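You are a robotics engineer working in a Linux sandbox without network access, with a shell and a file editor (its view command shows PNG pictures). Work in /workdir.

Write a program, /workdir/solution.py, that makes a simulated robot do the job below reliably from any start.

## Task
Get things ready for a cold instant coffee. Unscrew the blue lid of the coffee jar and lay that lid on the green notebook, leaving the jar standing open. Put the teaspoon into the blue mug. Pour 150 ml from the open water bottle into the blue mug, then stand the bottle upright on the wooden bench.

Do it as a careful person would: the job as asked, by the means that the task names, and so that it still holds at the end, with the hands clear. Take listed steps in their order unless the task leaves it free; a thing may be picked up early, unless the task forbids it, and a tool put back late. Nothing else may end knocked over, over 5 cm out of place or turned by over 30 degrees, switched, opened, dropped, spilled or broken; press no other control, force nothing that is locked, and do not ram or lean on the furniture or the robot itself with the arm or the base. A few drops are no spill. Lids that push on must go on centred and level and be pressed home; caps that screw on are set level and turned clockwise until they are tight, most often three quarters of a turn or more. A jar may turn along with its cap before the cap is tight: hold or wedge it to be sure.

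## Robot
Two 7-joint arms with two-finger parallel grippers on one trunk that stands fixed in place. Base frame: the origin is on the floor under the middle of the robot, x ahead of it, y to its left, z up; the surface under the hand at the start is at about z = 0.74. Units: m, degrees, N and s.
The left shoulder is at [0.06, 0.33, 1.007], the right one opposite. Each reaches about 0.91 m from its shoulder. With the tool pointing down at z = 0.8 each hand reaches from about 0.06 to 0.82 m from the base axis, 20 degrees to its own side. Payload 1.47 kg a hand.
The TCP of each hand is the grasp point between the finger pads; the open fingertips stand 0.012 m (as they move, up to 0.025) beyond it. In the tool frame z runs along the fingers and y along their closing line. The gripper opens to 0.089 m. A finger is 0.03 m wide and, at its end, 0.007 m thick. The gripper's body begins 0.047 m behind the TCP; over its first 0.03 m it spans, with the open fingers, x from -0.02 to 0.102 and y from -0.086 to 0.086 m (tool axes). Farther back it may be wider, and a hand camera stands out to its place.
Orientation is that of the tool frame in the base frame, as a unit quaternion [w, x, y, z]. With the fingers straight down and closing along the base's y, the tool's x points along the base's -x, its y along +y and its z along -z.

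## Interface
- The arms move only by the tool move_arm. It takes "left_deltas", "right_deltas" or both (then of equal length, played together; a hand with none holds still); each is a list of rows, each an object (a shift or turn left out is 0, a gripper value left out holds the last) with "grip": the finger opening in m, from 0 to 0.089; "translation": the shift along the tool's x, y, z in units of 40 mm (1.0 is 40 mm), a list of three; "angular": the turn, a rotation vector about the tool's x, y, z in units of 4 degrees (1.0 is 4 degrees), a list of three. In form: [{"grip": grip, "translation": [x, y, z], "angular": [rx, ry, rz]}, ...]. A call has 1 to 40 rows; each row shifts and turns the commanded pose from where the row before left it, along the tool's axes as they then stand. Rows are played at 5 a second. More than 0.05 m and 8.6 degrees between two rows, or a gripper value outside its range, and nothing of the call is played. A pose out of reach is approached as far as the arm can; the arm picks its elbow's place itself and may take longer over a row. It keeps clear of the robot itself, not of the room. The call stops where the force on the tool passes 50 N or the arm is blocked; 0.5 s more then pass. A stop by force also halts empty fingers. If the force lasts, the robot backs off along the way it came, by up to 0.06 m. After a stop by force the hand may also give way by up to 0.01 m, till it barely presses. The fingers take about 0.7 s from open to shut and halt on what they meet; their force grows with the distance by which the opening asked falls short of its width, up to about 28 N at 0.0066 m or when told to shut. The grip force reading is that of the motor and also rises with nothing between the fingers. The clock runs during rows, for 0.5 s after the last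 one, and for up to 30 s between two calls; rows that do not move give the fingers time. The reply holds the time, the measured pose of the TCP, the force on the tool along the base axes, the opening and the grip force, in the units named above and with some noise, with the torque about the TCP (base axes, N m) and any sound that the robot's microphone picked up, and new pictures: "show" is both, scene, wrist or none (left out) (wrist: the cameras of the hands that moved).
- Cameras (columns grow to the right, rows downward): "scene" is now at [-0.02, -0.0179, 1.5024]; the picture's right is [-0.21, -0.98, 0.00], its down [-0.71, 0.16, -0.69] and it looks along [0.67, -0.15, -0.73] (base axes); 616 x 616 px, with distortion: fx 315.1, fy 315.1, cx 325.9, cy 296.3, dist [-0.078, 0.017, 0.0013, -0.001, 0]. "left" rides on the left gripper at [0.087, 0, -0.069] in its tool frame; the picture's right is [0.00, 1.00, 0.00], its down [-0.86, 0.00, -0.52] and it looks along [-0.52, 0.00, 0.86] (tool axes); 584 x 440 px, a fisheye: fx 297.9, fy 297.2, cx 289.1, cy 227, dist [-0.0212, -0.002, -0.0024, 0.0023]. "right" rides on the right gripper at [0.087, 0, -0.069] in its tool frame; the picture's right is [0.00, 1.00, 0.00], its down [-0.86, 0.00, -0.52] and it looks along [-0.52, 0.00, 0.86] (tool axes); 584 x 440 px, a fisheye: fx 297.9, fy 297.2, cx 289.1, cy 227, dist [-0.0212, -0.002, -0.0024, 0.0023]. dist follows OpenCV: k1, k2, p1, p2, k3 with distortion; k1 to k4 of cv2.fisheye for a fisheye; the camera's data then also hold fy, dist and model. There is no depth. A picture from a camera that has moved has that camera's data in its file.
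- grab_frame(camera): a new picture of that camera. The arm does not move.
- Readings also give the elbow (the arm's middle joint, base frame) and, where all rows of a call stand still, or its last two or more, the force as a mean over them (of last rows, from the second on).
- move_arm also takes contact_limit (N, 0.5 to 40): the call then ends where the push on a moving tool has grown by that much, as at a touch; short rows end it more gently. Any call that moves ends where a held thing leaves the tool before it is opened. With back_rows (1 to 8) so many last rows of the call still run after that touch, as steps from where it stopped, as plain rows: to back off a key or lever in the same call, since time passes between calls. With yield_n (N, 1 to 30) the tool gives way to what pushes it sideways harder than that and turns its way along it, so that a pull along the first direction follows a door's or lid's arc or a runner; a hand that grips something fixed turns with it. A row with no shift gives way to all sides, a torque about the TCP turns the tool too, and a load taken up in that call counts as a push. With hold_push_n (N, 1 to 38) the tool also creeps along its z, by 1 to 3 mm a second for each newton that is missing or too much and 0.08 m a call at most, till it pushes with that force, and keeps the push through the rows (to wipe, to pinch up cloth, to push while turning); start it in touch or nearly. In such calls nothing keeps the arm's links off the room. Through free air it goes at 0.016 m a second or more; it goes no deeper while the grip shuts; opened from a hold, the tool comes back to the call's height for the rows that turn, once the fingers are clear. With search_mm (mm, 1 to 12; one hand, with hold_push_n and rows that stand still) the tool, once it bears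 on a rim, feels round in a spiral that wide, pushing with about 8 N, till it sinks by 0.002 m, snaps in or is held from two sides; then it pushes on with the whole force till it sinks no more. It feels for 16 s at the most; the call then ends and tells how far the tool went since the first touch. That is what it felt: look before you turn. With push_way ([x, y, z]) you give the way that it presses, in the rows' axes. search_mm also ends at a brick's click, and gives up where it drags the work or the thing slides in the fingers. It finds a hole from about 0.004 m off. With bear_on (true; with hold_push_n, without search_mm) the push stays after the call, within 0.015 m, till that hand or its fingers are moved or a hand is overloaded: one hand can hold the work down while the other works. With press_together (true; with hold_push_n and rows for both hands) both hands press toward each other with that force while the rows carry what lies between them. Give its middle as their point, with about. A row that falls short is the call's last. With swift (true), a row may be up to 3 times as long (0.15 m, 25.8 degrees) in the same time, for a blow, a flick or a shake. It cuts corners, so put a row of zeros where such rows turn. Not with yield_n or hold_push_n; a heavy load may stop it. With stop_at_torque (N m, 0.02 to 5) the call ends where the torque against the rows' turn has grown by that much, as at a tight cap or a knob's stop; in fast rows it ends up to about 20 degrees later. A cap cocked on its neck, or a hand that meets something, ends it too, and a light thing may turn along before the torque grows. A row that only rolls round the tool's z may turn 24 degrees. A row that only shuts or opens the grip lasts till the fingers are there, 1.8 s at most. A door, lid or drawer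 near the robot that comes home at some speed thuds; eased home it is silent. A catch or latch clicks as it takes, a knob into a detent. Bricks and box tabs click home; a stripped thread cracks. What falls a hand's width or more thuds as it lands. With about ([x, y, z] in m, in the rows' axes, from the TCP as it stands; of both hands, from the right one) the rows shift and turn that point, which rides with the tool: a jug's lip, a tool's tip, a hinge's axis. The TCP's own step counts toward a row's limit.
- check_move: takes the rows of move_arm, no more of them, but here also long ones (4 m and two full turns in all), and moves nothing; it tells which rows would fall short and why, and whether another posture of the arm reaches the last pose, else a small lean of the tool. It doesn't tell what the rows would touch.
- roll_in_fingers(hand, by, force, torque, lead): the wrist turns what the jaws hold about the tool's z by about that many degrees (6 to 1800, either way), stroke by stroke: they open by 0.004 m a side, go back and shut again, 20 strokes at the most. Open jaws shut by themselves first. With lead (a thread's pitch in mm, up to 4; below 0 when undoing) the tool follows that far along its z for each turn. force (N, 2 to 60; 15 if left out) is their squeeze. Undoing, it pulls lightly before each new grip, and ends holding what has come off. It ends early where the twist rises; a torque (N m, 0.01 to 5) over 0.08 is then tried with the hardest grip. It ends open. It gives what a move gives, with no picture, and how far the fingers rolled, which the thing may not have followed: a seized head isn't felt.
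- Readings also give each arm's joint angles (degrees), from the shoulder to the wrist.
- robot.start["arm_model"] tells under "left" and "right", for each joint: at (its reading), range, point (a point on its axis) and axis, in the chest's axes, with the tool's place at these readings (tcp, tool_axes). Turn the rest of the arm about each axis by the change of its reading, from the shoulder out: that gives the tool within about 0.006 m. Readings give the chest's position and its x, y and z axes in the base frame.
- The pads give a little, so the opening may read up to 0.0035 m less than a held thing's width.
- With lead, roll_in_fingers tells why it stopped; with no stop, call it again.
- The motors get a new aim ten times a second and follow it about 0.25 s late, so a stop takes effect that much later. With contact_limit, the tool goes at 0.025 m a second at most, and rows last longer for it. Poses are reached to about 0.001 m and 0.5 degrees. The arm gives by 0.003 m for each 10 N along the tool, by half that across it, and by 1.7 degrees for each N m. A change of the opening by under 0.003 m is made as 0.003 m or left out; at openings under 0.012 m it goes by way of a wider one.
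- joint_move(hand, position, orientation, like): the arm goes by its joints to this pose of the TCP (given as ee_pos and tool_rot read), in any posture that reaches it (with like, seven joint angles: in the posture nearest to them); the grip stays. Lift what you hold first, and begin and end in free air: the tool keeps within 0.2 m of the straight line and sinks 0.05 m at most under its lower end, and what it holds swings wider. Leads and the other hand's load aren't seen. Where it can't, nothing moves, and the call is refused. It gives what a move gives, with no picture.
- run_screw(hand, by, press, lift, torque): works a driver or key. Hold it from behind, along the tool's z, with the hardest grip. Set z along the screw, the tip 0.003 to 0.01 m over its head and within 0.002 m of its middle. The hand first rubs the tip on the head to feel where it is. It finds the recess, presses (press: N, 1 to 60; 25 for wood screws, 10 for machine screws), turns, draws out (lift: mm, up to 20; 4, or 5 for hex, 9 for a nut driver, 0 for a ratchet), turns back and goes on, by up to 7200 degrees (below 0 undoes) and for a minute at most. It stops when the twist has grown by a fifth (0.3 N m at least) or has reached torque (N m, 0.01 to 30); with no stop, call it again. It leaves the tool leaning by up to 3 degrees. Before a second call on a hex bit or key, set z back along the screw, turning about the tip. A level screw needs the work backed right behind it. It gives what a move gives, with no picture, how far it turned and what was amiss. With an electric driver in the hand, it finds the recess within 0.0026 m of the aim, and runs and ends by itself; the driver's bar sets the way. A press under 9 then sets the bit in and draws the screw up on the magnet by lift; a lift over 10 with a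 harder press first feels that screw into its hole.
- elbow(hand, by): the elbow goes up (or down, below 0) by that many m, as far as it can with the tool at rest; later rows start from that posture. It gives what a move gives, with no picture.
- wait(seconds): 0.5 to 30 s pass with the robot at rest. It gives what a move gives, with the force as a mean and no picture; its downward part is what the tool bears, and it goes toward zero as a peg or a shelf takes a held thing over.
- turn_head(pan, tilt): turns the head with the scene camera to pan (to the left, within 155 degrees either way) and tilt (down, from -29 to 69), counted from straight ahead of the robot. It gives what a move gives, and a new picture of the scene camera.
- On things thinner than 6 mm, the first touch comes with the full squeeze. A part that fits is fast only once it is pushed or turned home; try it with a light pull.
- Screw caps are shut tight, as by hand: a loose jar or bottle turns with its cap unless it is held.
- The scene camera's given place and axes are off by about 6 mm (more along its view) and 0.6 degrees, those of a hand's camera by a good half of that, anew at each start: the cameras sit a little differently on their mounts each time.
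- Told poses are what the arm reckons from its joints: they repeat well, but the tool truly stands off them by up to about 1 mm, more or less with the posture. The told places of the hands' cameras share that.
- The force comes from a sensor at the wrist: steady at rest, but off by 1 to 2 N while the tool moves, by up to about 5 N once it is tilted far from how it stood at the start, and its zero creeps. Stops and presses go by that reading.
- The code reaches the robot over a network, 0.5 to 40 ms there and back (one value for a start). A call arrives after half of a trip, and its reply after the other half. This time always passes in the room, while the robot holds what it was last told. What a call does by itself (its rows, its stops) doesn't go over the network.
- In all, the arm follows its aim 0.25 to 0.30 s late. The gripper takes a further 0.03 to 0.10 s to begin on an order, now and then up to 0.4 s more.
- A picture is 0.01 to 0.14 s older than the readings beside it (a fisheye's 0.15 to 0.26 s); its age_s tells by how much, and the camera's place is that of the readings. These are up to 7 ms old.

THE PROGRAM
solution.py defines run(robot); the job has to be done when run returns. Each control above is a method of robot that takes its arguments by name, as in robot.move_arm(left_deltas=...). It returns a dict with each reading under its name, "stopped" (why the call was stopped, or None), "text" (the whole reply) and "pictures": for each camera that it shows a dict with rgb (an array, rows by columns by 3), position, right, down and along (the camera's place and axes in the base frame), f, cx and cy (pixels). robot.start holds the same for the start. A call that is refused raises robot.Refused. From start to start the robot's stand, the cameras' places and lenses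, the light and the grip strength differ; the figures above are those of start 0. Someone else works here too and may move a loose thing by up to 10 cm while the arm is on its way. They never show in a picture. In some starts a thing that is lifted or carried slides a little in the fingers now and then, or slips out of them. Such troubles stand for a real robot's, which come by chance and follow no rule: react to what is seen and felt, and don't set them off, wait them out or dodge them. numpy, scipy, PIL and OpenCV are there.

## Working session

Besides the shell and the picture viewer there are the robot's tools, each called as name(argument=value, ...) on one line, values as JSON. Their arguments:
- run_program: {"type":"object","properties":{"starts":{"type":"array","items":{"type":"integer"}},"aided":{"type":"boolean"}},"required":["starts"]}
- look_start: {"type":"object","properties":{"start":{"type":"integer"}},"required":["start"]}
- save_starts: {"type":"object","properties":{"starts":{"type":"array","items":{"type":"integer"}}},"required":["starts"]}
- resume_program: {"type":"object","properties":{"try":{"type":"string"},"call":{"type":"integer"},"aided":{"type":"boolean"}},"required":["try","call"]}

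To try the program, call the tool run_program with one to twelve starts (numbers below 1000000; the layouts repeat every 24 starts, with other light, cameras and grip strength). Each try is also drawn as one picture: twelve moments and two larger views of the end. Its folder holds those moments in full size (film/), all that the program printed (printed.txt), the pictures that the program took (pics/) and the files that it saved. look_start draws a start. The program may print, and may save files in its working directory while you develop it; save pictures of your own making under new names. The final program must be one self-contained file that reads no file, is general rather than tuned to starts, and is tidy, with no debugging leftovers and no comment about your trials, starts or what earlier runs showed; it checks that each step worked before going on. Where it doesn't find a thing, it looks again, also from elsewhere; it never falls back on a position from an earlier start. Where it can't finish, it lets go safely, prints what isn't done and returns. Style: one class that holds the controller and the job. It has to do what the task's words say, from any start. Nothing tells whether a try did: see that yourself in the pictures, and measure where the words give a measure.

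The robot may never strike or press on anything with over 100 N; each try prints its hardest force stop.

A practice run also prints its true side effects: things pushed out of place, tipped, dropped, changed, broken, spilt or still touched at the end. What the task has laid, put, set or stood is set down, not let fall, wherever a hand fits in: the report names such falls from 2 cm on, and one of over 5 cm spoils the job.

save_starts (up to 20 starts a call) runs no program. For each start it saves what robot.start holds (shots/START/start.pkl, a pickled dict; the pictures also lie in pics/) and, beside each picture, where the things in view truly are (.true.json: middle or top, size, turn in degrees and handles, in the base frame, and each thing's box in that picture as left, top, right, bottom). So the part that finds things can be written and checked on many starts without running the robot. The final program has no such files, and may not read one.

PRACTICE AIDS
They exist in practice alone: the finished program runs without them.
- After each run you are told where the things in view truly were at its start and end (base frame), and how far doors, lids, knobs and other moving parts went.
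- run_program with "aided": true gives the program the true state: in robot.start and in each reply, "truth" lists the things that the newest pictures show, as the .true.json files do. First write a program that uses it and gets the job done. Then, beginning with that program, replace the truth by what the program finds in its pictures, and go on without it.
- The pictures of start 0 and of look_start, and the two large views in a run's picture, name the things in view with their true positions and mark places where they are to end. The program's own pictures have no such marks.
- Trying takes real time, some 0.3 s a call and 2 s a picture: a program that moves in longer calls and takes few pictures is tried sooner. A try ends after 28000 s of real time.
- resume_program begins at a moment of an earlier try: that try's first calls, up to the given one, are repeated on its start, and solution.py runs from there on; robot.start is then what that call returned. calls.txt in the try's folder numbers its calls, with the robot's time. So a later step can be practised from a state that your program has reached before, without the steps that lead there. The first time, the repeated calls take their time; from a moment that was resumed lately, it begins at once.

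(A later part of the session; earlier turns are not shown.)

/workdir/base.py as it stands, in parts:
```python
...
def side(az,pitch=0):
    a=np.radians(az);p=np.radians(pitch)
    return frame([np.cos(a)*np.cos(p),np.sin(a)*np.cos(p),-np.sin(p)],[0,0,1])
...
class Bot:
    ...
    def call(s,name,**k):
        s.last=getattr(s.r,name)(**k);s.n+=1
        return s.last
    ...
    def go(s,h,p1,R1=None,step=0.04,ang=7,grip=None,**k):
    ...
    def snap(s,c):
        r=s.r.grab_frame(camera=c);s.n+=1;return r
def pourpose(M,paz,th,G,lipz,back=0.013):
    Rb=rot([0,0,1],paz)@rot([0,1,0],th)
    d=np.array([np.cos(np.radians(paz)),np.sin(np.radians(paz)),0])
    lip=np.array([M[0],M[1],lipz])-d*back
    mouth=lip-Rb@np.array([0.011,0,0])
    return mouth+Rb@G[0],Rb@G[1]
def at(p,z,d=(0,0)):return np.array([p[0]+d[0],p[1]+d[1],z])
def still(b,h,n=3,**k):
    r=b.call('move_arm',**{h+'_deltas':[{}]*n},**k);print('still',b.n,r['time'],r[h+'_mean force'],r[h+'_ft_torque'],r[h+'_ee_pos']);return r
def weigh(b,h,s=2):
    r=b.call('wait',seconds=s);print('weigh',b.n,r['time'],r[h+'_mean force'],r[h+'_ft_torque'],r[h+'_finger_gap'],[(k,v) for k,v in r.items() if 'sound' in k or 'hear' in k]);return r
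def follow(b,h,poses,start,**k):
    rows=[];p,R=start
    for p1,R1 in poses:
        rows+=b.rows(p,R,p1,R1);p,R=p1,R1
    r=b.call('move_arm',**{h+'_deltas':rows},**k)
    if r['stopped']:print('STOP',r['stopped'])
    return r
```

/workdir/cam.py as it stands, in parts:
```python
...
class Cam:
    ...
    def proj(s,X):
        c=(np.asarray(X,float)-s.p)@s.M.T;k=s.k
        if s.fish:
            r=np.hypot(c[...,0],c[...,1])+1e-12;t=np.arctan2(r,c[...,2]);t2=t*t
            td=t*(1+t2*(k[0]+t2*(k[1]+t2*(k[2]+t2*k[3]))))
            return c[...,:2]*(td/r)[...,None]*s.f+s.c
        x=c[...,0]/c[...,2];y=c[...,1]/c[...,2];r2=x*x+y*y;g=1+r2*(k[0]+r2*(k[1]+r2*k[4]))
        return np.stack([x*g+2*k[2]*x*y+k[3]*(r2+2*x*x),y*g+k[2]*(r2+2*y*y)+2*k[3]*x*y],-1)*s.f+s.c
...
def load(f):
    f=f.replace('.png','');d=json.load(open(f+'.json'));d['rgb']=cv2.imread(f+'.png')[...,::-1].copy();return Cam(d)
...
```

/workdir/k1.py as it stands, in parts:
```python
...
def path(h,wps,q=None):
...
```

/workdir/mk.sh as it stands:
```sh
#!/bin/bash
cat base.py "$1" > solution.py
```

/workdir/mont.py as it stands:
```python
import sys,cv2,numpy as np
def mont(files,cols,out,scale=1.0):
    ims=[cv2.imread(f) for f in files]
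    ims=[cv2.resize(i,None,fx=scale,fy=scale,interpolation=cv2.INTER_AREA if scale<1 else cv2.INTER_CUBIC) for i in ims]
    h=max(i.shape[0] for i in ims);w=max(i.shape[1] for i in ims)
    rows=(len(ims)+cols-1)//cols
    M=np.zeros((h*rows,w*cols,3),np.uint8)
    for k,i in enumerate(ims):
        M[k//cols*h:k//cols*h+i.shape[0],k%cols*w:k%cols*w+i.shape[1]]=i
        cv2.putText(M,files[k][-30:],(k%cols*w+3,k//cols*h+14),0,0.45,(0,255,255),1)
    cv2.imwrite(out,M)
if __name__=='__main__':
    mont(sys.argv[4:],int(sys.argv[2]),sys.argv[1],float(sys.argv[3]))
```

resume_program(try="006_start2", call=55, aided=true)

```text
start 2: the program ran to its end; ended at 183 s after 31 calls; force stops 0; side effects: water bottle tipped; water bottle is still touched; picture: runs/007_start2/film.png
truly, at the start (base frame, m): coffee jar middle [0.34, 0.02, 0.821], turned -90.0 degrees; teaspoon middle [0.33, 0.2, 0.747], turned -90.0 degrees; mug middle [0.35, -0.168, 0.787], turned -90.0 degrees; water bottle middle [0.54, 0.0, 0.846], turned -90.0 degrees; work bench top [0.735, 0.22, 0.74], turned -90.0 degrees; lid middle [0.34, 0.02, 0.893], turned -90.0 degrees; half-built keyboard middle [0.525, 0.29, 0.75], turned -87.0 degrees; letter keycap middle [0.521, 0.361, 0.768], turned -90.0 degrees; letter keycap middle [0.52, 0.38, 0.768], turned -90.0 degrees; letter keycap middle [0.54, 0.367, 0.768], turned -90.0 degrees
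truly, at the end (base frame, m): coffee jar middle [0.34, 0.02, 0.821], turned -90.0 degrees; teaspoon middle [0.412, 0.179, 0.747], turned -91.0 degrees; mug middle [0.35, -0.168, 0.787], turned -89.0 degrees; water bottle middle [0.272, -0.199, 0.829], turned -54.0 degrees; right key socket middle [0.495, 0.146, 0.747], slid to -0.0 (shut 0.0, open 0.0); notebook middle [0.58, -0.18, 0.747], turned -90.0 degrees; end key socket middle [0.513, 0.147, 0.747], slid to -0.0 (shut 0.0, open 0.0); down key socket middle [0.494, 0.165, 0.747], slid to -0.0 (shut 0.0, open 0.0); lid middle [0.601, -0.18, 0.767], turned -90.0 degrees; page down key socket middle [0.532, 0.148, 0.747], slid to -0.0 (shut 0.0, open 0.0); up key socket middle [0.512, 0.166, 0.747], slid to -0.0 (shut 0.0, open 0.0); left key socket middle [0.493, 0.184, 0.747], slid to -0.0 (shut 0.0, open 0.0); page up key socket middle [0.551, 0.149, 0.747], slid to -0.0 (shut 0.0, open 0.0); enter key socket middle [0.531, 0.179, 0.747], slid to -0.0 (shut 0.0, open 0.0); shift key socket middle [0.511, 0.192, 0.747], slid to -0.0 (shut 0.0, open 0.0); ctrl key socket middle [0.492, 0.203, 0.747], slid to -0.0 (shut 0.0, open 0.0)
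truly, parts that move: spray bottle trigger turns from 0 (shut) to 20 (open) degrees: -0 at the start, -0 to -0 on the way, -0 at the end; channel down button slides from 0 (shut) to 2 (open) mm: -0 at the start, -0 to -0 on the way, -0 at the end; channel up button slides from 0 (shut) to 2 (open) mm: -0 at the start, -0 to -0 on the way, -0 at the end; volume down button slides from 0 (shut) to 2 (open) mm: -0 at the start, -0 to -0 on the way, -0 at the end; volume up button slides from 0 (shut) to 2 (open) mm: -0 at the start, -0 to -0 on the way, -0 at the end; channel nine button slides from 0 (shut) to 2 (open) mm: -0 at the start, -0 to -0 on the way, -0 at the end; right key socket slides from 0 (shut) to 0 (open) mm: -0 at the start, -0 to -0 on the way, -0 at the end; end key socket slides from 0 (shut) to 0 (open) mm: -0 at the start, -0 to -0 on the way, -0 at the end
.03, -0.02] [0.5397, -0.0003, 0.8305]
[{'name': 'water bottle', 'centre': [0.54, 0.0, 0.846], 'size': [0.064, 0.064, 0.213], 'yaw': -90.0, 'tilt': 0, 'foot_top_z': [0.74, 0.953]}]
weigh 8 132.7 [-0.23, 0.65, 0.49] [-0.09, -0.03, -0.03] 0.0888 []
weigh 9 135.2 [-0.24, 0.65, 0.49] [-0.09, -0.03, -0.02] 0.0888 []
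weigh 10 137.8 [-0.24, 0.63, 0.49] [-0.09, -0.03, -0.01] 0.0888 []
11 right grip 0.0 0.0631 27.9 F [-0.1, 0.6, 0.6] T [-0.1, -0.03, 0.02] None
weigh 12 141.5 [-0.22, 0.5, 0.52] [-0.08, -0.06, -0.05] 0.0631 []
13 right at [ 0.5398 -0.0008  0.8493] err [-0.2 -0.8 -0.7] 0.47 q [-42.0, 65.0, 65.7, 117.2, 52.4, 31.1, -137.0] F [-0.3, 0.3, -3.8] T [-0.12, -0.03, -0.04] gap 0.0631 t 142.9
weigh 14 145.4 [-0.33, 0.35, -3.8] [-0.11, -0.03, -0.04] 0.0631 []
weigh 15 147.9 [-0.35, 0.3, -3.81] [-0.12, -0.03, -0.04] 0.0631 []
weigh 16 150.5 [-0.31, 0.3, -3.78] [-0.11, -0.04, -0.04] 0.0631 []
weigh 17 153.0 [-0.3, 0.29, -3.78] [-0.11, -0.03, -0.02] 0.0631 []
still 18 154.2 [-0.32, 0.29, -3.79] [-0.12, -0.04, -0.04] [0.5399, -0.0006, 0.8494]
19 right at [ 0.5398 -0.0002  0.9604] err [-0.2 -0.2  0.4] 0.18 q [-48.7, 53.0, 76.3, 120.2, 54.9, 33.7, -126.4] F [-0.2, 0.5, -4.3] T [-0.06, -0.03, -0.01] gap 0.0631 t 156.0
weigh 20 158.5 [-0.09, 0.55, -4.16] [-0.06, -0.03, 0.0] 0.0631 []
21 right at [ 0.4    -0.2499  0.9592] err [ 0.   0.1 -0.8] 0.26 q [-110.4, 41.2, 88.3, 144.0, 38.3, 67.5, -127.7] F [-0.3, 0.3, -3.8] T [-0.12, -0.03, -0.03] gap 0.0631 t 162.1
22 right at [ 0.2587 -0.2135  0.9604] err [-0.4  0.2  0.4] 0.28 q [-106.5, 40.2, 92.0, 146.7, 22.3, 88.5, -129.1] F [0.0, 0.2, -4.0] T [-0.07, -0.08, 0.02] gap 0.0631 t 164.5
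weigh 23 167.0 [0.05, 0.32, -4.03] [-0.07, -0.07, 0.04] 0.0631 []
24 right at [ 0.2559 -0.2157  0.8599] err [-0.1  0.1 -0.9] 0.24 q [-72.6, 40.8, 57.7, 140.5, 16.9, 84.3, -97.9] F [-0.4, 0.4, -3.8] T [-0.05, -0.13, 0.02] gap 0.0631 t 170.6
25 right at [ 0.2606 -0.2078  0.8167] err [-1.1  4.  10.9] 2.66 q [-64.7, 49.2, 49.9, 136.9, 13.2, 79.8, -96.2] F [3.7, 4.0, 35.6] T [-0.81, 1.0, 0.0] gap 0.0648 t 172.0
26 left at [ 0.3807 -0.0401  0.9893] err [ 0.7 -0.1 -0.7] 0.18 q [37.5, -9.6, 4.1, 131.5, 36.1, 42.4, -72.0] F [-0.3, 1.2, -0.3] T [-0.18, -0.03, 0.02] gap 0.0888 t 173.8
still 27 175.0 [-0.22, 1.08, -0.47] [-0.17, -0.02, 0.02] [0.3813, -0.0399, 0.9894]
weigh 28 177.5 [3.15, 3.92, 34.79] [-0.81, 1.0, 0.04] 0.0648 []
weigh 29 180.1 [3.05, 3.81, 34.73] [-0.83, 1.0, 0.04] 0.0648 []
weigh 30 182.6 [2.93, 3.69, 34.69] [-0.84, 1.01, 0.05] 0.0648 []
```

```bash
cd /workdir; grep -n "" runs/007_start2/calls.txt | sed -n 76,82p; cat > e5.py <<'E'
def run(robot):
    b=Bot(robot)
    M=np.array([0.35,-0.15,0]);S=side(90,10);G=(np.array([0,0,-0.123]),S);paz=35
    def P(th):
        t=np.radians(th)
        return pourpose(M,paz,th,G,max(0.752+0.213*np.cos(t)+0.021*np.sin(t),0.835+0.027+0.0006*(75-th) if th<85 else 0.856))
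    b.go('left',at(M,0.99,(0.03,0.11)),side(-90,59))
    b.go('right',*P(45),step=0.01,ang=3)
    st={'th':45}
    def tilt(th,rate=2.0,**k):
        n=int(max(1,np.ceil(abs(th-st['th'])/rate)))
        r=follow(b,'right',[P(a) for a in np.linspace(st['th'],th,n+1)[1:]],P(st['th']),**k);st['th']=th
        return r
    weigh(b,'right')
    for th in (55,45,55,45,35,45,55,45):
        tilt(th);print(th,end=' ');weigh(b,'right',1.5)
    still(b,'left',show='wrist');b.snap('right')
    for th in (60,65,68,71,74,76,78,80):
        tilt(th,1.0)
        for i in range(4):
            print(th,end=' ');weigh(b,'right',0.5 if i<3 else 3)
            if i==0 and th in(71,76):b.snap('right');b.snap('left')
    b.snap('right');b.snap('left')
    tilt(45);weigh(b,'right');b.snap('left');b.snap('right')
E
./mk.sh e5.py
```

```text
76:76 162.1 s move_arm
77:77 164.5 s move_arm
78:78 167.0 s wait
79:79 170.6 s move_arm
80:80 172.0 s move_arm
81:81 173.8 s move_arm
82:82 175.0 s move_arm
```

resume_program(try="007_start2", call=79, aided=true)

```text
start 2: the program ran to its end; ended at 279 s after 71 calls; force stops 0; side effects: water bottle tipped; water bottle is still touched; picture: runs/008_start2/film.png
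truly, at the start (base frame, m): coffee jar middle [0.34, 0.02, 0.821], turned -90.0 degrees; teaspoon middle [0.33, 0.2, 0.747], turned -90.0 degrees; mug middle [0.35, -0.168, 0.787], turned -90.0 degrees; water bottle middle [0.54, 0.0, 0.846], turned -90.0 degrees; work bench top [0.735, 0.22, 0.74], turned -90.0 degrees; lid middle [0.34, 0.02, 0.893], turned -90.0 degrees; half-built keyboard middle [0.525, 0.29, 0.75], turned -87.0 degrees; letter keycap middle [0.521, 0.361, 0.768], turned -90.0 degrees; letter keycap middle [0.52, 0.38, 0.768], turned -90.0 degrees; letter keycap middle [0.54, 0.367, 0.768], turned -90.0 degrees
truly, at the end (base frame, m): coffee jar middle [0.34, 0.02, 0.821], turned -90.0 degrees; teaspoon middle [0.412, 0.179, 0.747], turned -91.0 degrees; mug middle [0.361, -0.168, 0.787], turned -74.0 degrees; water bottle middle [0.27, -0.205, 0.85], turned -55.0 degrees; right key socket middle [0.495, 0.146, 0.747], slid to -0.0 (shut 0.0, open 0.0); end key socket middle [0.513, 0.147, 0.747], slid to -0.0 (shut 0.0, open 0.0); notebook middle [0.58, -0.18, 0.747], turned -90.0 degrees; down key socket middle [0.494, 0.165, 0.747], slid to -0.0 (shut 0.0, open 0.0); lid middle [0.601, -0.18, 0.767], turned -90.0 degrees; page down key socket middle [0.532, 0.148, 0.747], slid to -0.0 (shut 0.0, open 0.0); up key socket middle [0.512, 0.166, 0.747], slid to -0.0 (shut 0.0, open 0.0); left key socket middle [0.493, 0.184, 0.747], slid to -0.0 (shut 0.0, open 0.0); enter key socket middle [0.531, 0.179, 0.747], slid to -0.0 (shut 0.0, open 0.0); shift key socket middle [0.511, 0.192, 0.747], slid to -0.0 (shut 0.0, open 0.0); ctrl key socket middle [0.492, 0.203, 0.747], slid to -0.0 (shut 0.0, open 0.0); backslash key socket middle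 [0.55, 0.172, 0.747], slid to -0.0 (shut 0.0, open 0.0)
truly, parts that move: channel down button slides from 0 (shut) to 2 (open) mm: -0 at the start, -0 to -0 on the way, -0 at the end; channel up button slides from 0 (shut) to 2 (open) mm: -0 at the start, -0 to -0 on the way, -0 at the end; volume down button slides from 0 (shut) to 2 (open) mm: -0 at the start, -0 to -0 on the way, -0 at the end; spray bottle trigger turns from 0 (shut) to 20 (open) degrees: -0 at the start, -0 to -0 on the way, -0 at the end; volume up button slides from 0 (shut) to 2 (open) mm: -0 at the start, -0 to -0 on the way, -0 at the end; channel nine button slides from 0 (shut) to 2 (open) mm: -0 at the start, -0 to -0 on the way, -0 at the end; right key socket slides from 0 (shut) to 0 (open) mm: -0 at the start, -0 to -0 on the way, -0 at the end; end key socket slides from 0 (shut) to 0 (open) mm: -0 at the start, -0 to -0 on the way, -0 at the end
, -0.1, 0.06] 0.0631 []
55 weigh 17 201.5 [-0.16, 0.54, -4.02] [-0.03, -0.13, 0.05] 0.0631 []
45 weigh 19 205.1 [-0.1, 0.67, -4.04] [-0.03, -0.12, 0.07] 0.0631 []
still 20 206.3 [-0.04, 1.21, -0.56] [-0.2, 0.0, 0.02] [0.3814, -0.0398, 0.9898]
60 weigh 23 211.2 [-0.05, 0.36, -4.32] [0.0, -0.09, 0.05] 0.0631 []
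60 weigh 24 212.2 [-0.07, 0.38, -4.32] [-0.01, -0.11, 0.03] 0.0631 []
60 weigh 25 213.3 [-0.07, 0.39, -4.32] [0.0, -0.09, 0.03] 0.0631 []
60 weigh 26 216.8 [-0.07, 0.36, -4.29] [-0.01, -0.1, 0.03] 0.0631 []
65 weigh 28 219.4 [-0.08, 0.56, -4.04] [-0.02, -0.13, 0.04] 0.0631 []
65 weigh 29 220.5 [-0.09, 0.57, -4.04] [-0.03, -0.13, 0.05] 0.0631 []
65 weigh 30 221.5 [-0.08, 0.58, -4.05] [-0.02, -0.13, 0.05] 0.0631 []
65 weigh 31 225.0 [-0.07, 0.58, -4.06] [-0.02, -0.12, 0.07] 0.0631 []
68 weigh 33 227.3 [-0.1, 0.59, -4.16] [-0.01, -0.12, 0.06] 0.0631 []
68 weigh 34 228.3 [-0.11, 0.61, -4.16] [-0.01, -0.12, 0.05] 0.0631 []
68 weigh 35 229.3 [-0.1, 0.6, -4.18] [0.0, -0.11, 0.06] 0.0631 []
68 weigh 36 232.9 [-0.08, 0.59, -4.18] [-0.02, -0.12, 0.05] 0.0631 []
71 weigh 38 235.1 [-0.18, 0.82, -4.23] [-0.01, -0.11, 0.07] 0.0631 []
71 weigh 41 236.2 [-0.2, 0.83, -4.22] [0.0, -0.1, 0.08] 0.0631 []
71 weigh 42 237.3 [-0.19, 0.82, -4.21] [0.0, -0.1, 0.07] 0.0631 []
71 weigh 43 240.8 [-0.17, 0.83, -4.22] [0.01, -0.1, 0.06] 0.0631 []
74 weigh 45 243.0 [-0.18, 0.66, -4.28] [0.0, -0.1, 0.06] 0.0631 []
74 weigh 46 244.1 [-0.17, 0.66, -4.28] [0.01, -0.1, 0.05] 0.0631 []
74 weigh 47 245.1 [-0.17, 0.68, -4.27] [0.01, -0.1, 0.06] 0.0631 []
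74 weigh 48 248.6 [-0.14, 0.66, -4.28] [0.01, -0.09, 0.06] 0.0631 []
76 weigh 50 250.7 [-0.05, 0.58, -4.2] [-0.01, -0.11, 0.05] 0.0631 []
76 weigh 53 251.8 [-0.05, 0.59, -4.21] [-0.01, -0.1, 0.07] 0.0631 []
76 weigh 54 252.8 [-0.05, 0.59, -4.23] [0.0, -0.1, 0.07] 0.0631 []
76 weigh 55 256.4 [-0.08, 0.6, -4.2] [-0.01, -0.11, 0.05] 0.0631 []
78 weigh 57 258.4 [-0.04, 0.66, -4.24] [-0.01, -0.1, 0.08] 0.0631 []
78 weigh 58 259.4 [-0.01, 0.66, -4.24] [0.0, -0.1, 0.08] 0.0631 []
78 weigh 59 260.5 [0.01, 0.66, -4.26] [0.01, -0.08, 0.09] 0.0631 []
78 weigh 60 264.0 [0.02, 0.66, -4.23] [0.0, -0.09, 0.08] 0.0631 []
80 weigh 62 266.0 [-0.05, 0.56, -3.86] [-0.04, -0.13, 0.05] 0.0631 []
80 weigh 63 267.1 [-0.04, 0.58, -3.8] [-0.03, -0.11, 0.06] 0.0631 []
80 weigh 64 268.1 [-0.03, 0.59, -3.75] [-0.03, -0.12, 0.08] 0.0631 []
80 weigh 65 271.6 [-0.04, 0.6, -3.73] [-0.02, -0.11, 0.06] 0.0631 []
weigh 69 278.4 [0.04, 0.6, -4.0] [0.0, -0.09, 0.07] 0.0631 []
```

```bash
cd /workdir; p=runs/008_start2/pics; cut -c1-260 runs/008_start2/printed.txt | head -14; ls $p/*.png | xargs -n1 basename | tr '\n' ' '; python3 mont.py v/a.png 3 1 $(ls $p/*_left.png | tail -n 5) $(ls $p/*_scene.png | tail -n 1) $(ls $p/*_right.png | tail -n 5)
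```

```text
1 left at [ 0.3813 -0.0403  0.9898] err [ 1.3 -0.3 -0.2] 0.27 q [37.5, -9.6, 4.0, 131.5, 36.1, 42.4, -72.0] F [-0.1, 1.1, -0.1] T [-0.15, -0.01, 0.02] gap 0.0888 t 172.4
2 right at [ 0.2617 -0.212   0.8382] err [-0.  -0.2 -0.1] 0.22 q [-68.7, 45.0, 54.0, 138.6, 14.9, 81.5, -97.7] F [-0.6, 0.3, -4.3] T [-0.03, -0.08, 0.02] gap 0.0631 t 173.6
weigh 3 176.1 [-0.33, 0.45, -4.29] [-0.02, -0.09, 0.03] 0.0631 []
55 weigh 5 179.8 [0.08, 0.41, -4.15] [-0.01, -0.11, 0.06] 0.0631 []
45 weigh 7 183.4 [-0.13, 0.36, -4.08] [-0.02, -0.11, 0.02] 0.0631 []
55 weigh 9 187.0 [0.01, 0.47, -3.92] [-0.05, -0.14, 0.06] 0.0631 []
45 weigh 11 190.6 [0.06, 0.45, -4.21] [-0.02, -0.1, 0.08] 0.0631 []
35 weigh 13 194.3 [-0.4, 0.53, -4.23] [-0.02, -0.09, 0.02] 0.0631 []
45 weigh 15 197.9 [0.17, 0.34, -4.15] [-0.02, -0.1, 0.06] 0.0631 []
55 weigh 17 201.5 [-0.16, 0.54, -4.02] [-0.03, -0.13, 0.05] 0.0631 []
45 weigh 19 205.1 [-0.1, 0.67, -4.04] [-0.03, -0.12, 0.07] 0.0631 []
still 20 206.3 [-0.04, 1.21, -0.56] [-0.2, 0.0, 0.02] [0.3814, -0.0398, 0.9898]
60 weigh 23 211.2 [-0.05, 0.36, -4.32] [0.0, -0.09, 0.05] 0.0631 []
60 weigh 24 212.2 [-0.07, 0.38, -4.32] [-0.01, -0.11, 0.03] 0.0631 []
128_left.png 129_right.png 149_right.png 150_left.png 162_right.png 163_left.png 179_right.png 180_left.png 183_left.png 184_right.png ls: cannot access 'runs/008_start2/pics/*_scene.png': No such file or directory
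```

View /workdir/v/a.png

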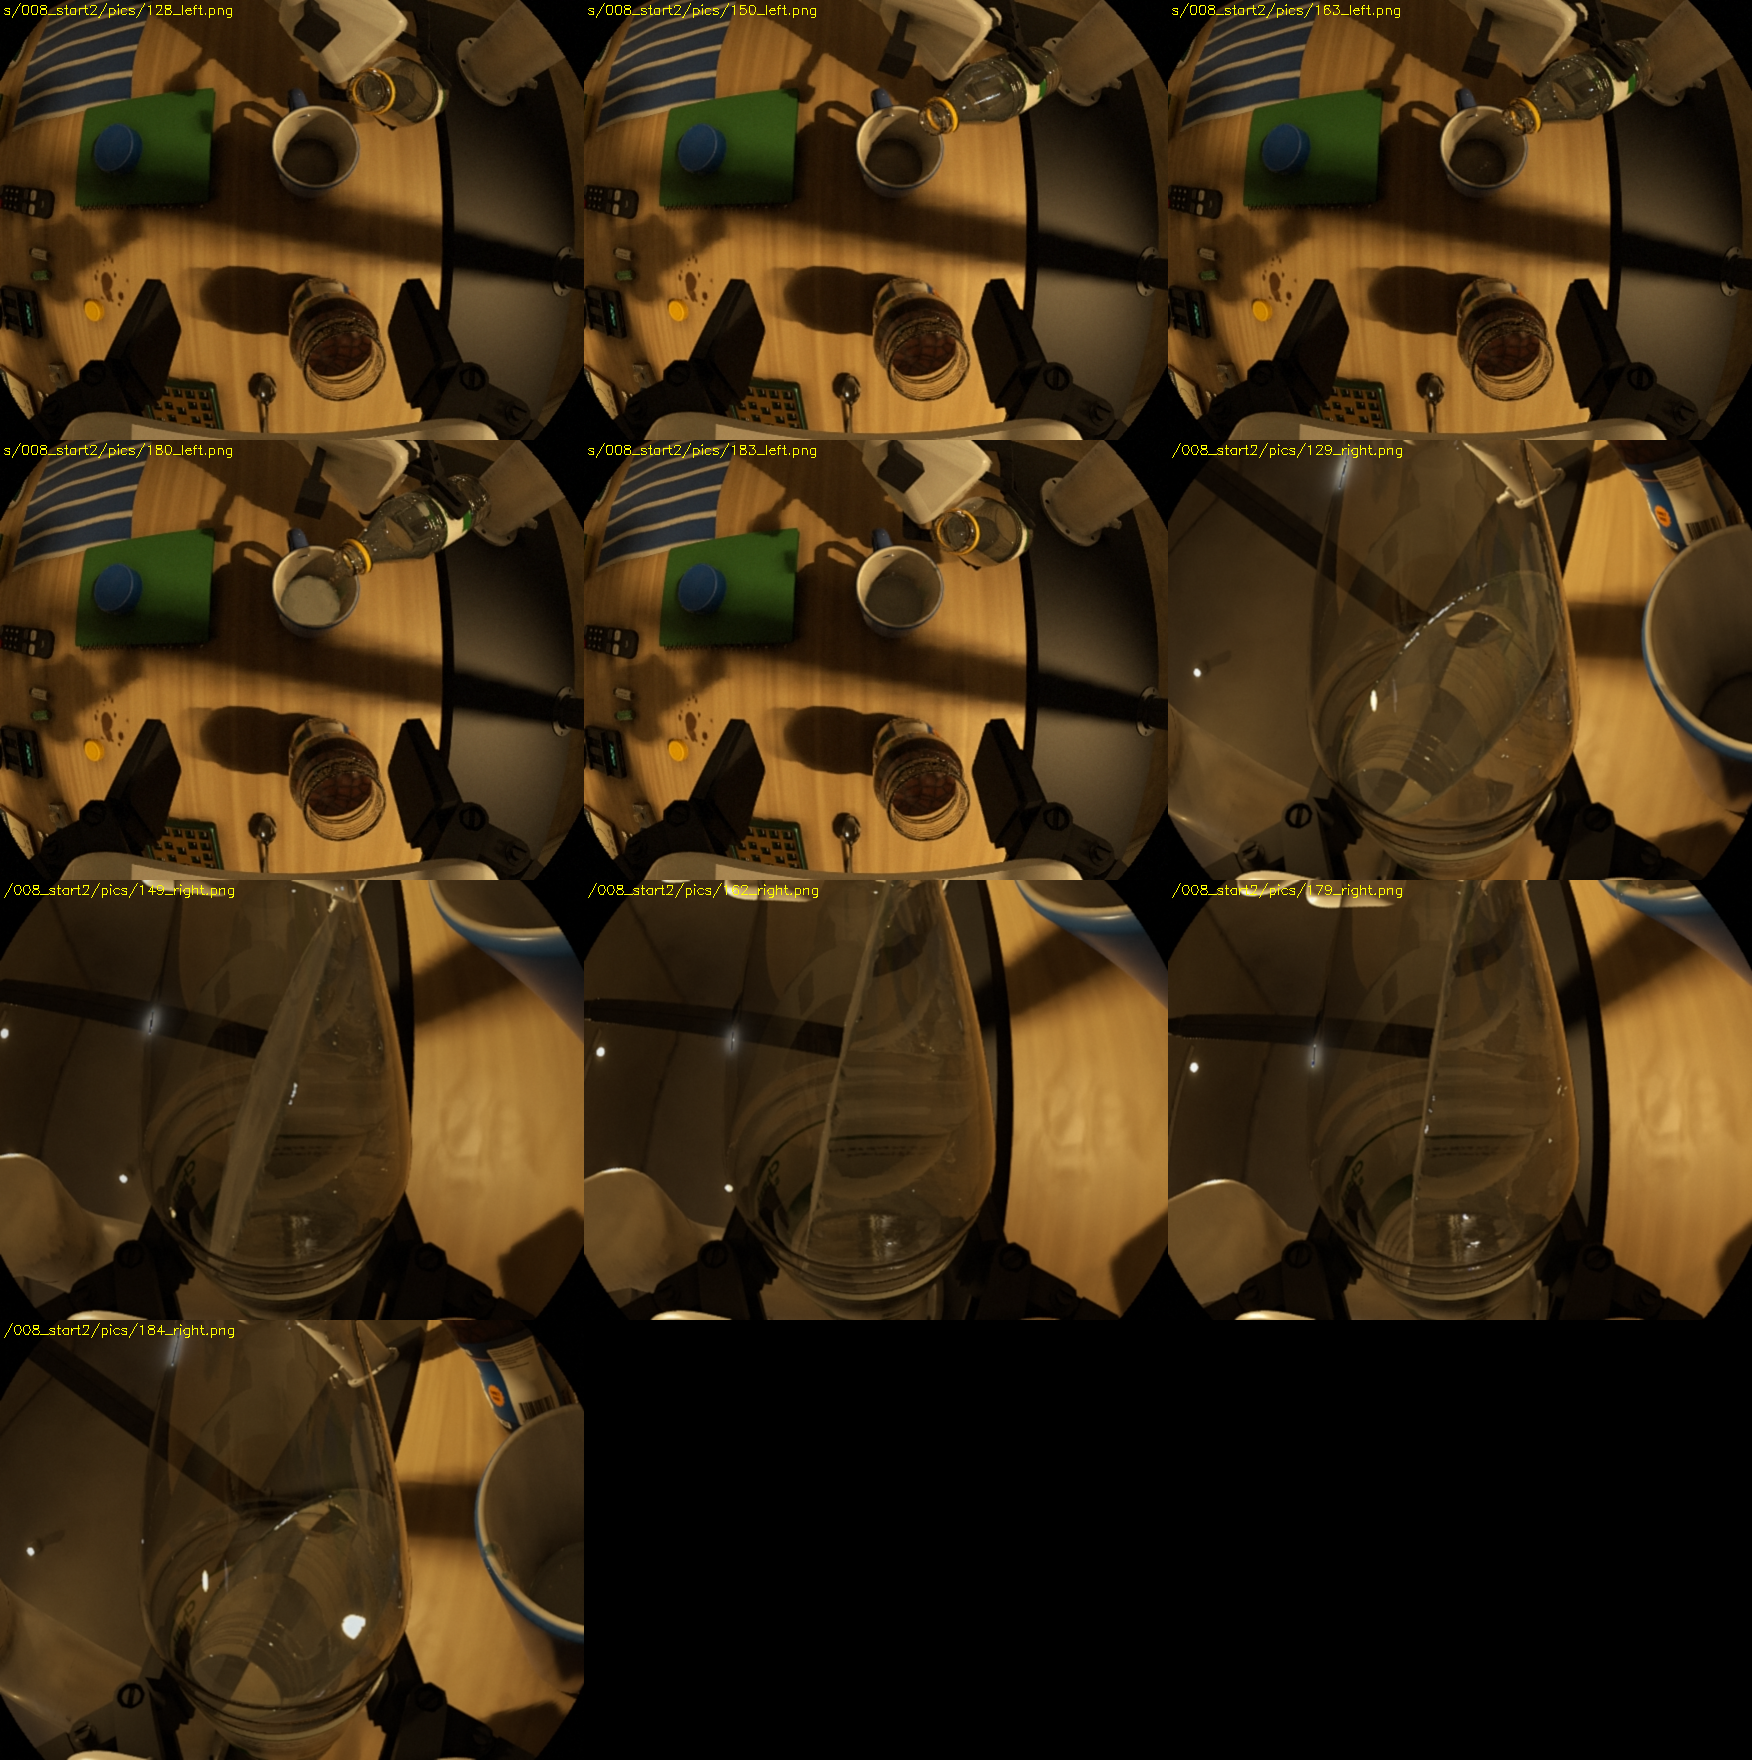

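```bash
cd /workdir; tail -2 runs/008_start2/calls.txt; cat >> base.py <<'E'
CAM=np.array([0.087,0,-0.069])
def look(cam,target,up=None,az=None):
    # tool pose that puts the camera at cam, looking at target
    d=np.array(target,float)-cam;d/=np.linalg.norm(d)
    if az is None: az=np.degrees(np.arctan2(d[1],d[0]))
    dep=np.degrees(np.arcsin(-d[2]))
    R=side(az,dep-31.2)
    return cam-R@CAM,R
E
cat > e6.py <<'E'
def run(robot):
    b=Bot(robot)
    M=np.array([0.356,-0.151,0]);S=side(90,10);G=(np.array([0,0,-0.123]),S);paz=35
    def P(th):
        t=np.radians(th)
        return pourpose([0.35,-0.15],paz,th,G,max(0.752+0.213*np.cos(t)+0.021*np.sin(t),0.835+0.027+0.0006*(75-th) if th<85 else 0.856))
    st={'th':45}
    def tilt(th,rate=2.0,**k):
        n=int(max(1,np.ceil(abs(th-st['th'])/rate-1e-6)))
        r=follow(b,'right',[P(a) for a in np.linspace(st['th'],th,n+1)[1:]],P(st['th']),**k);st['th']=th
        return r
    def w(s=0.5):
        r=b.call('wait',seconds=s);return [r['time']]+r['right_mean force']+r['left_mean force']
    tilt(60)
    print('creep',[w(4) for i in range(30)])
    for rate,n in ((0.02,10),(0.05,10),(0.1,5),(0.25,2),(0.5,1),(1,1)):
        out=[w()]
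        for i in range(8):
            tilt(st['th']+rate*n*(1 if rate<0.9 and rate!=0.25 else -1),rate);out.append(w())
        print('rate',rate,n,out)
    tilt(81.5,1.0)
    print('flow',[w() for i in range(12)])
    tilt(82.5,1.0)
    print('flow',[w() for i in range(12)])
    tilt(60)
    p,R=P(60)
    b.go('right',p+[-0.02,-0.08,0.05],R)
    for dist,dep,az in ((0.2,70,-100),(0.17,58,-110),(0.17,48,-120),(0.17,58,-130)):
        d=side(az,dep)[:,2];t=at(M,0.82)
        p,R=look(t-d*dist,t)
        b.go('left',p+[0,0,0.03],R)
        b.go('left',p,R,contact_limit=5)
        still(b,'left',show='wrist')
E
./mk.sh e6.py; python3 - <<'E'
import sys; sys.path.insert(0,'/workdir')
from base import *
M=np.array([0.356,-0.151,0])
for dist,dep,az in ((0.2,70,-100),(0.17,58,-110),(0.17,48,-120),(0.17,58,-130),(0.22,58,-130),(0.25,50,-130)):
    d=side(az,dep)[:,2];t=at(M,0.82)
    p,R=look(t-d*dist,t);print(p,p-R[:,2]*0.1,p-R[:,2]*0.2)
E
```

```text
149 278.5 s grab_frame
150 278.5 s grab_frame
[ 0.368  -0.0829  0.8969] [ 0.3815 -0.0062  0.9596] [0.3951 0.0706 1.0222]
[ 0.3792 -0.0874  0.8554] [ 0.4097 -0.0035  0.9005] [0.4402 0.0804 0.9456]
[ 0.3924 -0.0879  0.8431] [ 0.4403 -0.005   0.872 ] [0.4882 0.0779 0.9009]
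[ 0.3995 -0.0991  0.8554] [ 0.4569 -0.0307  0.9005] [0.5143 0.0376 0.9456]
[ 0.4166 -0.0788  0.8978] [ 0.4739 -0.0104  0.9429] [0.5313 0.0579 0.988 ]
[ 0.4353 -0.0565  0.9069] [0.4962 0.0161 0.9391] [0.557  0.0886 0.9714]
```

```bash
cd /workdir; sed -i 's/for dist,dep,az in ((0.2,70,-100),(0.17,58,-110),(0.17,48,-120),(0.17,58,-130)):/b.grip("left",0.02)\n    for dist,dep,az in ((0.26,70,-120),(0.2,70,-140),(0.17,58,-140),(0.19,48,-140),(0.25,58,-140)):/' e6.py; ./mk.sh e6.py
```

```text
(no output)
```

resume_program(try="008_start2", call=148)

```text
start 2: the program ran to its end; ended at 604 s after 177 calls; force stops 0; side effects: water bottle tipped; water bottle is still touched; picture: runs/009_start2/film.png
truly, at the start (base frame, m): coffee jar middle [0.34, 0.02, 0.821], turned -90.0 degrees; teaspoon middle [0.33, 0.2, 0.747], turned -90.0 degrees; mug middle [0.35, -0.168, 0.787], turned -90.0 degrees; water bottle middle [0.54, 0.0, 0.846], turned -90.0 degrees; work bench top [0.735, 0.22, 0.74], turned -90.0 degrees; lid middle [0.34, 0.02, 0.893], turned -90.0 degrees; half-built keyboard middle [0.525, 0.29, 0.75], turned -87.0 degrees; letter keycap middle [0.521, 0.361, 0.768], turned -90.0 degrees; letter keycap middle [0.52, 0.38, 0.768], turned -90.0 degrees; letter keycap middle [0.54, 0.367, 0.768], turned -90.0 degrees
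truly, at the end (base frame, m): coffee jar middle [0.34, 0.02, 0.821], turned -90.0 degrees; teaspoon middle [0.412, 0.179, 0.747], turned -91.0 degrees; mug middle [0.361, -0.168, 0.787], turned -74.0 degrees; water bottle middle [0.238, -0.292, 0.883], turned -55.0 degrees; work bench top [0.735, 0.22, 0.74], turned -90.0 degrees; lid middle [0.601, -0.18, 0.767], turned -90.0 degrees; notebook middle [0.58, -0.18, 0.747], turned -90.0 degrees; lid middle [0.66, 0.04, 0.746], turned -90.0 degrees; red key switch middle [0.648, 0.203, 0.749], turned -85.0 degrees; brown key switch middle [0.679, 0.207, 0.749], turned -74.0 degrees; red key switch middle [0.642, 0.235, 0.749], turned -96.0 degrees; half-built keyboard middle [0.525, 0.29, 0.75], turned -87.0 degrees; switch tray middle [0.66, 0.24, 0.749], turned -83.0 degrees; television remote middle [0.83, -0.125, 0.748], turned -98.0 degrees; brown key switch middle [0.674, 0.243, 0.749], turned -72.0 degrees; red key switch middle [0.638, 0.269, 0.749], turned -118.0 degrees
truly, parts that move: down key socket slides from 0 (shut) to 0 (open) mm: -0 at the start, -0 to -0 on the way, -0 at the end; ctrl key socket slides from 0 (shut) to 0 (open) mm: -0 at the start, -0 to -0 on the way, -0 at the end; end key socket slides from 0 (shut) to 0 (open) mm: -0 at the start, -0 to -0 on the way, -0 at the end; alt key socket slides from 0 (shut) to 0 (open) mm: -0 at the start, -0 to -0 on the way, -0 at the end; shift key socket slides from 0 (shut) to 0 (open) mm: -0 at the start, -0 to -0 on the way, -0 at the end; slash key socket slides from 0 (shut) to 0 (open) mm: -0 at the start, -0 to -0 on the way, -0 at the end; dot key socket slides from 0 (shut) to 0 (open) mm: -0 at the start, -0 to -0 on the way, -0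 at the end; enter key socket slides from 0 (shut) to 0 (open) mm: -0 at the start, -0 to -0 on the way, -0 at the end
575.7, -0.15, 0.39, -3.49, -0.34, 0.69, -0.3], [576.7, -0.15, 0.41, -3.48, -0.33, 0.69, -0.32], [577.8, -0.18, 0.38, -3.46, -0.32, 0.69, -0.32]]
161 right at [ 0.2269 -0.301   0.8752] err [-0.7  0.7  0.5] 0.07 q [-75.6, 32.6, 48.7, 137.5, 11.2, 98.9, -92.3] F [-0.3, 0.5, -3.6] T [0.04, -0.07, 0.01] gap 0.0631 t 581.9
162 left grip 0.02 0.0204 0.1 F [-0.3, 0.7, -0.1] T [-0.08, -0.03, 0.02] None
163 left at [ 0.4013 -0.0733  0.984 ] err [0.5 0.  0.7] 0.15 q [33.9, 9.4, -3.1, 113.8, 57.0, 69.5, -116.8] F [-0.5, 0.8, 0.8] T [0.01, -0.08, 0.1] gap 0.0204 t 585.1
164 left at [ 0.4006 -0.0729  0.9526] err [-0.2  0.4 -0.7] 0.22 q [33.7, 11.7, -2.6, 115.6, 58.6, 67.0, -120.3] F [-0.3, 1.0, 0.8] T [0.0, -0.07, 0.09] gap 0.0204 t 586.9
still 165 588.1 [-0.32, 0.96, 0.79] [-0.01, -0.05, 0.09] [0.4006, -0.0728, 0.9524]
166 left at [ 0.409  -0.107   0.9268] err [ 0.  -0.4 -0.1] 0.57 q [33.2, 29.6, 0.0, 92.9, 48.4, 81.7, -125.0] F [-0.2, 0.7, 1.6] T [0.05, -0.15, 0.07] gap 0.0204 t 589.3
167 left at [ 0.4087 -0.1065  0.8966] err [-0.3  0.1 -0.3] 0.16 q [32.8, 31.9, 0.6, 94.4, 49.3, 79.0, -128.0] F [-0.4, 0.6, 1.4] T [0.06, -0.13, 0.07] gap 0.0204 t 591.1
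still 168 592.3 [-0.22, 0.48, 1.56] [0.08, -0.13, 0.05] [0.4087, -0.1065, 0.8969]
169 left at [ 0.4076 -0.108   0.8862] err [-0.3 -0.5  0.8] 0.37 q [27.8, 38.3, 3.3, 91.7, 55.6, 85.4, -133.3] F [-0.7, 0.4, 2.2] T [0.14, -0.25, 0.1] gap 0.0204 t 593.3
170 left at [ 0.4083 -0.1075  0.8546] err [ 0.4 -0.  -0.8] 0.12 q [28.8, 41.6, 2.0, 91.4, 56.6, 84.2, -135.9] F [-0.5, 0.6, 2.0] T [0.13, -0.23, 0.1] gap 0.0204 t 595.1
still 171 596.3 [-0.51, 0.71, 2.08] [0.14, -0.24, 0.11] [0.4081, -0.1073, 0.8543]
172 left at [ 0.4218 -0.0946  0.889 ] err [-0.3  1.   1. ] 0.23 q [23.1, 44.4, 4.2, 86.8, 59.4, 94.0, -135.2] F [-0.6, 0.5, 2.4] T [0.2, -0.28, 0.1] gap 0.0204 t 597.3
173 left at [ 0.4219 -0.0955  0.8571] err [-0.2  0.1 -0.9] 0.49 q [22.9, 48.4, 4.6, 85.7, 59.3, 92.6, -137.6] F [-0.5, 0.9, 2.5] T [0.19, -0.28, 0.13] gap 0.0204 t 599.1
still 174 600.3 [-0.52, 0.81, 2.49] [0.22, -0.3, 0.13] [0.4219, -0.0954, 0.8572]
175 left at [ 0.4395 -0.0811  0.9526] err [-0.9 -0.9 -0.6] 0.08 q [25.6, 35.8, 0.2, 84.9, 54.6, 95.0, -128.1] F [-0.3, 0.7, 1.8] T [0.12, -0.19, 0.1] gap 0.0204 t 601.5
176 left at [ 0.4411 -0.0803  0.9231] err [ 0.7 -0.1 -0.1] 0.24 q [25.3, 38.4, 0.5, 85.4, 54.4, 93.1, -130.6] F [-0.2, 1.0, 2.2] T [0.14, -0.24, 0.13] gap 0.0204 t 603.3
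still 177 604.5 [-0.35, 0.86, 2.02] [0.12, -0.23, 0.14] [0.4413, -0.0803, 0.9234]
```

```bash
cd /workdir; python3 - <<'E'
import numpy as np
np.set_printoptions(precision=2,suppress=True,linewidth=200)
for l in open('runs/009_start2/printed.txt'):
    if l.split()[0] in('creep','rate','flow'):
        a=np.array(eval(l[l.index('[['):]));print(l[:l.index('[[')],a[0,0],a[-1,0]);print(a[:,1:4].T)
        if l.startswith('creep'):print(a[:,4:].T)
E
p=runs/009_start2/pics;python3 mont.py v/a.png 3 1 $(ls $p/*_left.png | tail -n 5)
```

```text
creep  285.2 416.8
[[-0.08 -0.04 -0.07 -0.12 -0.14 -0.13 -0.12 -0.1  -0.1  -0.08 -0.07 -0.04 -0.06 -0.08 -0.09 -0.05 -0.05 -0.04 -0.04 -0.08 -0.09 -0.12 -0.18 -0.23 -0.26 -0.24 -0.21 -0.22 -0.23 -0.27]
 [ 0.77  0.74  0.7   0.69  0.68  0.66  0.63  0.62  0.64  0.58  0.51  0.48  0.49  0.56  0.53  0.54  0.54  0.53  0.51  0.52  0.51  0.57  0.59  0.6   0.65  0.66  0.65  0.66  0.69  0.67]
 [-3.77 -3.77 -3.79 -3.77 -3.75 -3.71 -3.71 -3.75 -3.75 -3.72 -3.66 -3.6  -3.59 -3.62 -3.61 -3.6  -3.57 -3.57 -3.58 -3.57 -3.57 -3.58 -3.56 -3.59 -3.61 -3.65 -3.66 -3.66 -3.69 -3.71]]
[[ 0.01  0.05  0.06  0.04  0.03  0.    0.   -0.02 -0.01  0.    0.    0.01  0.    0.01  0.01  0.02  0.01  0.   -0.01 -0.01 -0.04 -0.08 -0.08 -0.08 -0.11 -0.13 -0.1  -0.12 -0.11 -0.1 ]
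 [ 0.82  0.79  0.78  0.77  0.77  0.76  0.76  0.77  0.76  0.75  0.74  0.74  0.77  0.77  0.78  0.8   0.82  0.83  0.82  0.8   0.79  0.78  0.79  0.77  0.77  0.78  0.79  0.77  0.81  0.8 ]
 [-0.54 -0.53 -0.53 -0.52 -0.52 -0.52 -0.49 -0.47 -0.46 -0.46 -0.44 -0.44 -0.46 -0.47 -0.49 -0.53 -0.54 -0.55 -0.55 -0.53 -0.53 -0.53 -0.56 -0.53 -0.52 -0.52 -0.51 -0.52 -0.52 -0.55]]
rate 0.02 10  417.8 446.8
[[-0.32 -0.3  -0.29 -0.52 -0.48 -0.52 -0.21 -0.21 -0.29]
 [ 0.65  0.61  0.58  0.63  0.64  0.66  0.63  0.62  0.62]
 [-3.74 -3.77 -3.81 -4.07 -4.02 -3.99 -3.85 -3.86 -3.99]]
rate 0.05 10  447.8 476.9
[[-0.26 -0.21 -0.16 -0.23 -0.1  -0.17 -0.16 -0.15 -0.15]
 [ 0.61  0.49  0.19  0.5   0.55  0.69  0.43  0.42  0.54]
 [-4.01 -3.65 -3.87 -3.93 -3.96 -3.99 -3.92 -3.88 -4.12]]
rate 0.1 5  477.9 498.9
[[-0.16 -0.07 -0.13 -0.22 -0.12 -0.26 -0.06 -0.05 -0.31]
 [ 0.56  0.33  0.38  0.49  0.41  0.45  0.5   0.28  0.33]
 [-4.13 -3.93 -3.9  -3.92 -4.05 -3.84 -3.68 -3.87 -4.06]]
rate 0.25 2  499.9 516.1
[[-0.32 -0.1  -0.25 -0.06 -0.19 -0.23 -0.26 -0.39 -0.3 ]
 [ 0.31  0.4   0.16  0.37  0.3   0.57  0.53  0.38  0.3 ]
 [-4.02 -4.02 -3.81 -4.02 -3.95 -3.76 -3.89 -3.88 -3.88]]
rate 0.5 1  517.2 531.8
[[-0.31 -0.3  -0.14 -0.25 -0.1  -0.22 -0.21 -0.34 -0.26]
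 [ 0.28  0.28  0.21  0.32  0.33  0.27  0.28  0.25  0.24]
 [-3.91 -3.9  -4.05 -4.1  -4.08 -3.92 -3.94 -3.84 -4.07]]
rate 1 1  532.8 547.4
[[-0.26 -0.32 -0.43 -0.22 -0.4  -0.39 -0.42 -0.45 -0.3 ]
 [ 0.21  0.3   0.21  0.48  0.32  0.19  0.18  0.27  0.31]
 [-4.06 -3.59 -3.76 -4.07 -3.94 -4.03 -3.91 -3.86 -3.94]]
flow  553.0 564.4
[[-0.12 -0.13 -0.14 -0.13 -0.13 -0.14 -0.12 -0.11 -0.1  -0.1  -0.1  -0.11]
 [ 0.54  0.54  0.54  0.53  0.53  0.5   0.49  0.48  0.48  0.44  0.44  0.43]
 [-3.94 -3.86 -3.85 -3.83 -3.8  -3.8  -3.78 -3.78 -3.77 -3.78 -3.76 -3.75]]
flow  566.4 577.8
[[-0.18 -0.19 -0.19 -0.2  -0.15 -0.15 -0.15 -0.15 -0.16 -0.15 -0.15 -0.18]
 [ 0.28  0.3   0.31  0.31  0.31  0.32  0.34  0.36  0.37  0.39  0.41  0.38]
 [-3.65 -3.62 -3.56 -3.54 -3.53 -3.53 -3.52 -3.51 -3.48 -3.49 -3.48 -3.46]]
```

View /workdir/v/a.png

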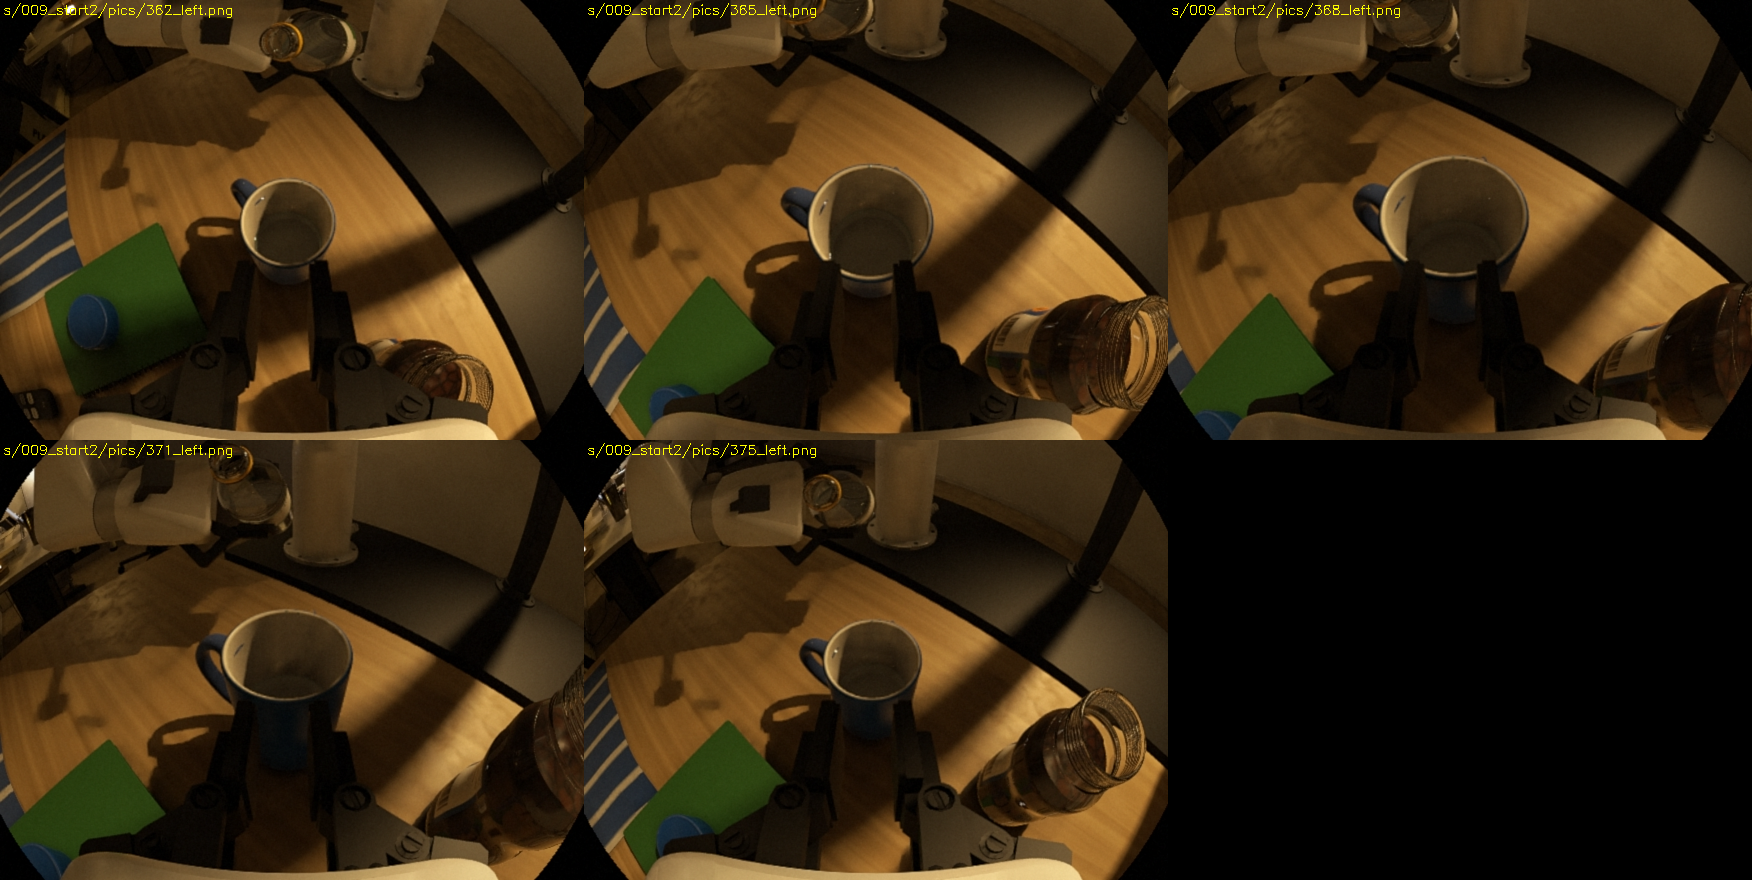

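```bash
cd /workdir; cat > t1.py <<'E'
from cam import *
import glob
fs=sorted(glob.glob('runs/009_start2/pics/*_left.png'))[-5:]
out=[]
for f in fs:
    c=load(f)
    uv=c.proj([0.356,-0.151,0.835]).astype(int)
    im=c.rgb[uv[1]-75:uv[1]+75,uv[0]-85:uv[0]+85].astype(float)
    im=np.clip((im-15)*3.5,0,255).astype(np.uint8)
    out.append(cv2.resize(im[...,::-1],None,fx=3.5,fy=3.5,interpolation=cv2.INTER_CUBIC))
out.append(out[-1]*0)
cv2.imwrite('v/a.png',np.vstack([np.hstack(out[:3]),np.hstack(out[3:])]))
E
python3 t1.py
```

```text
(no output)
```

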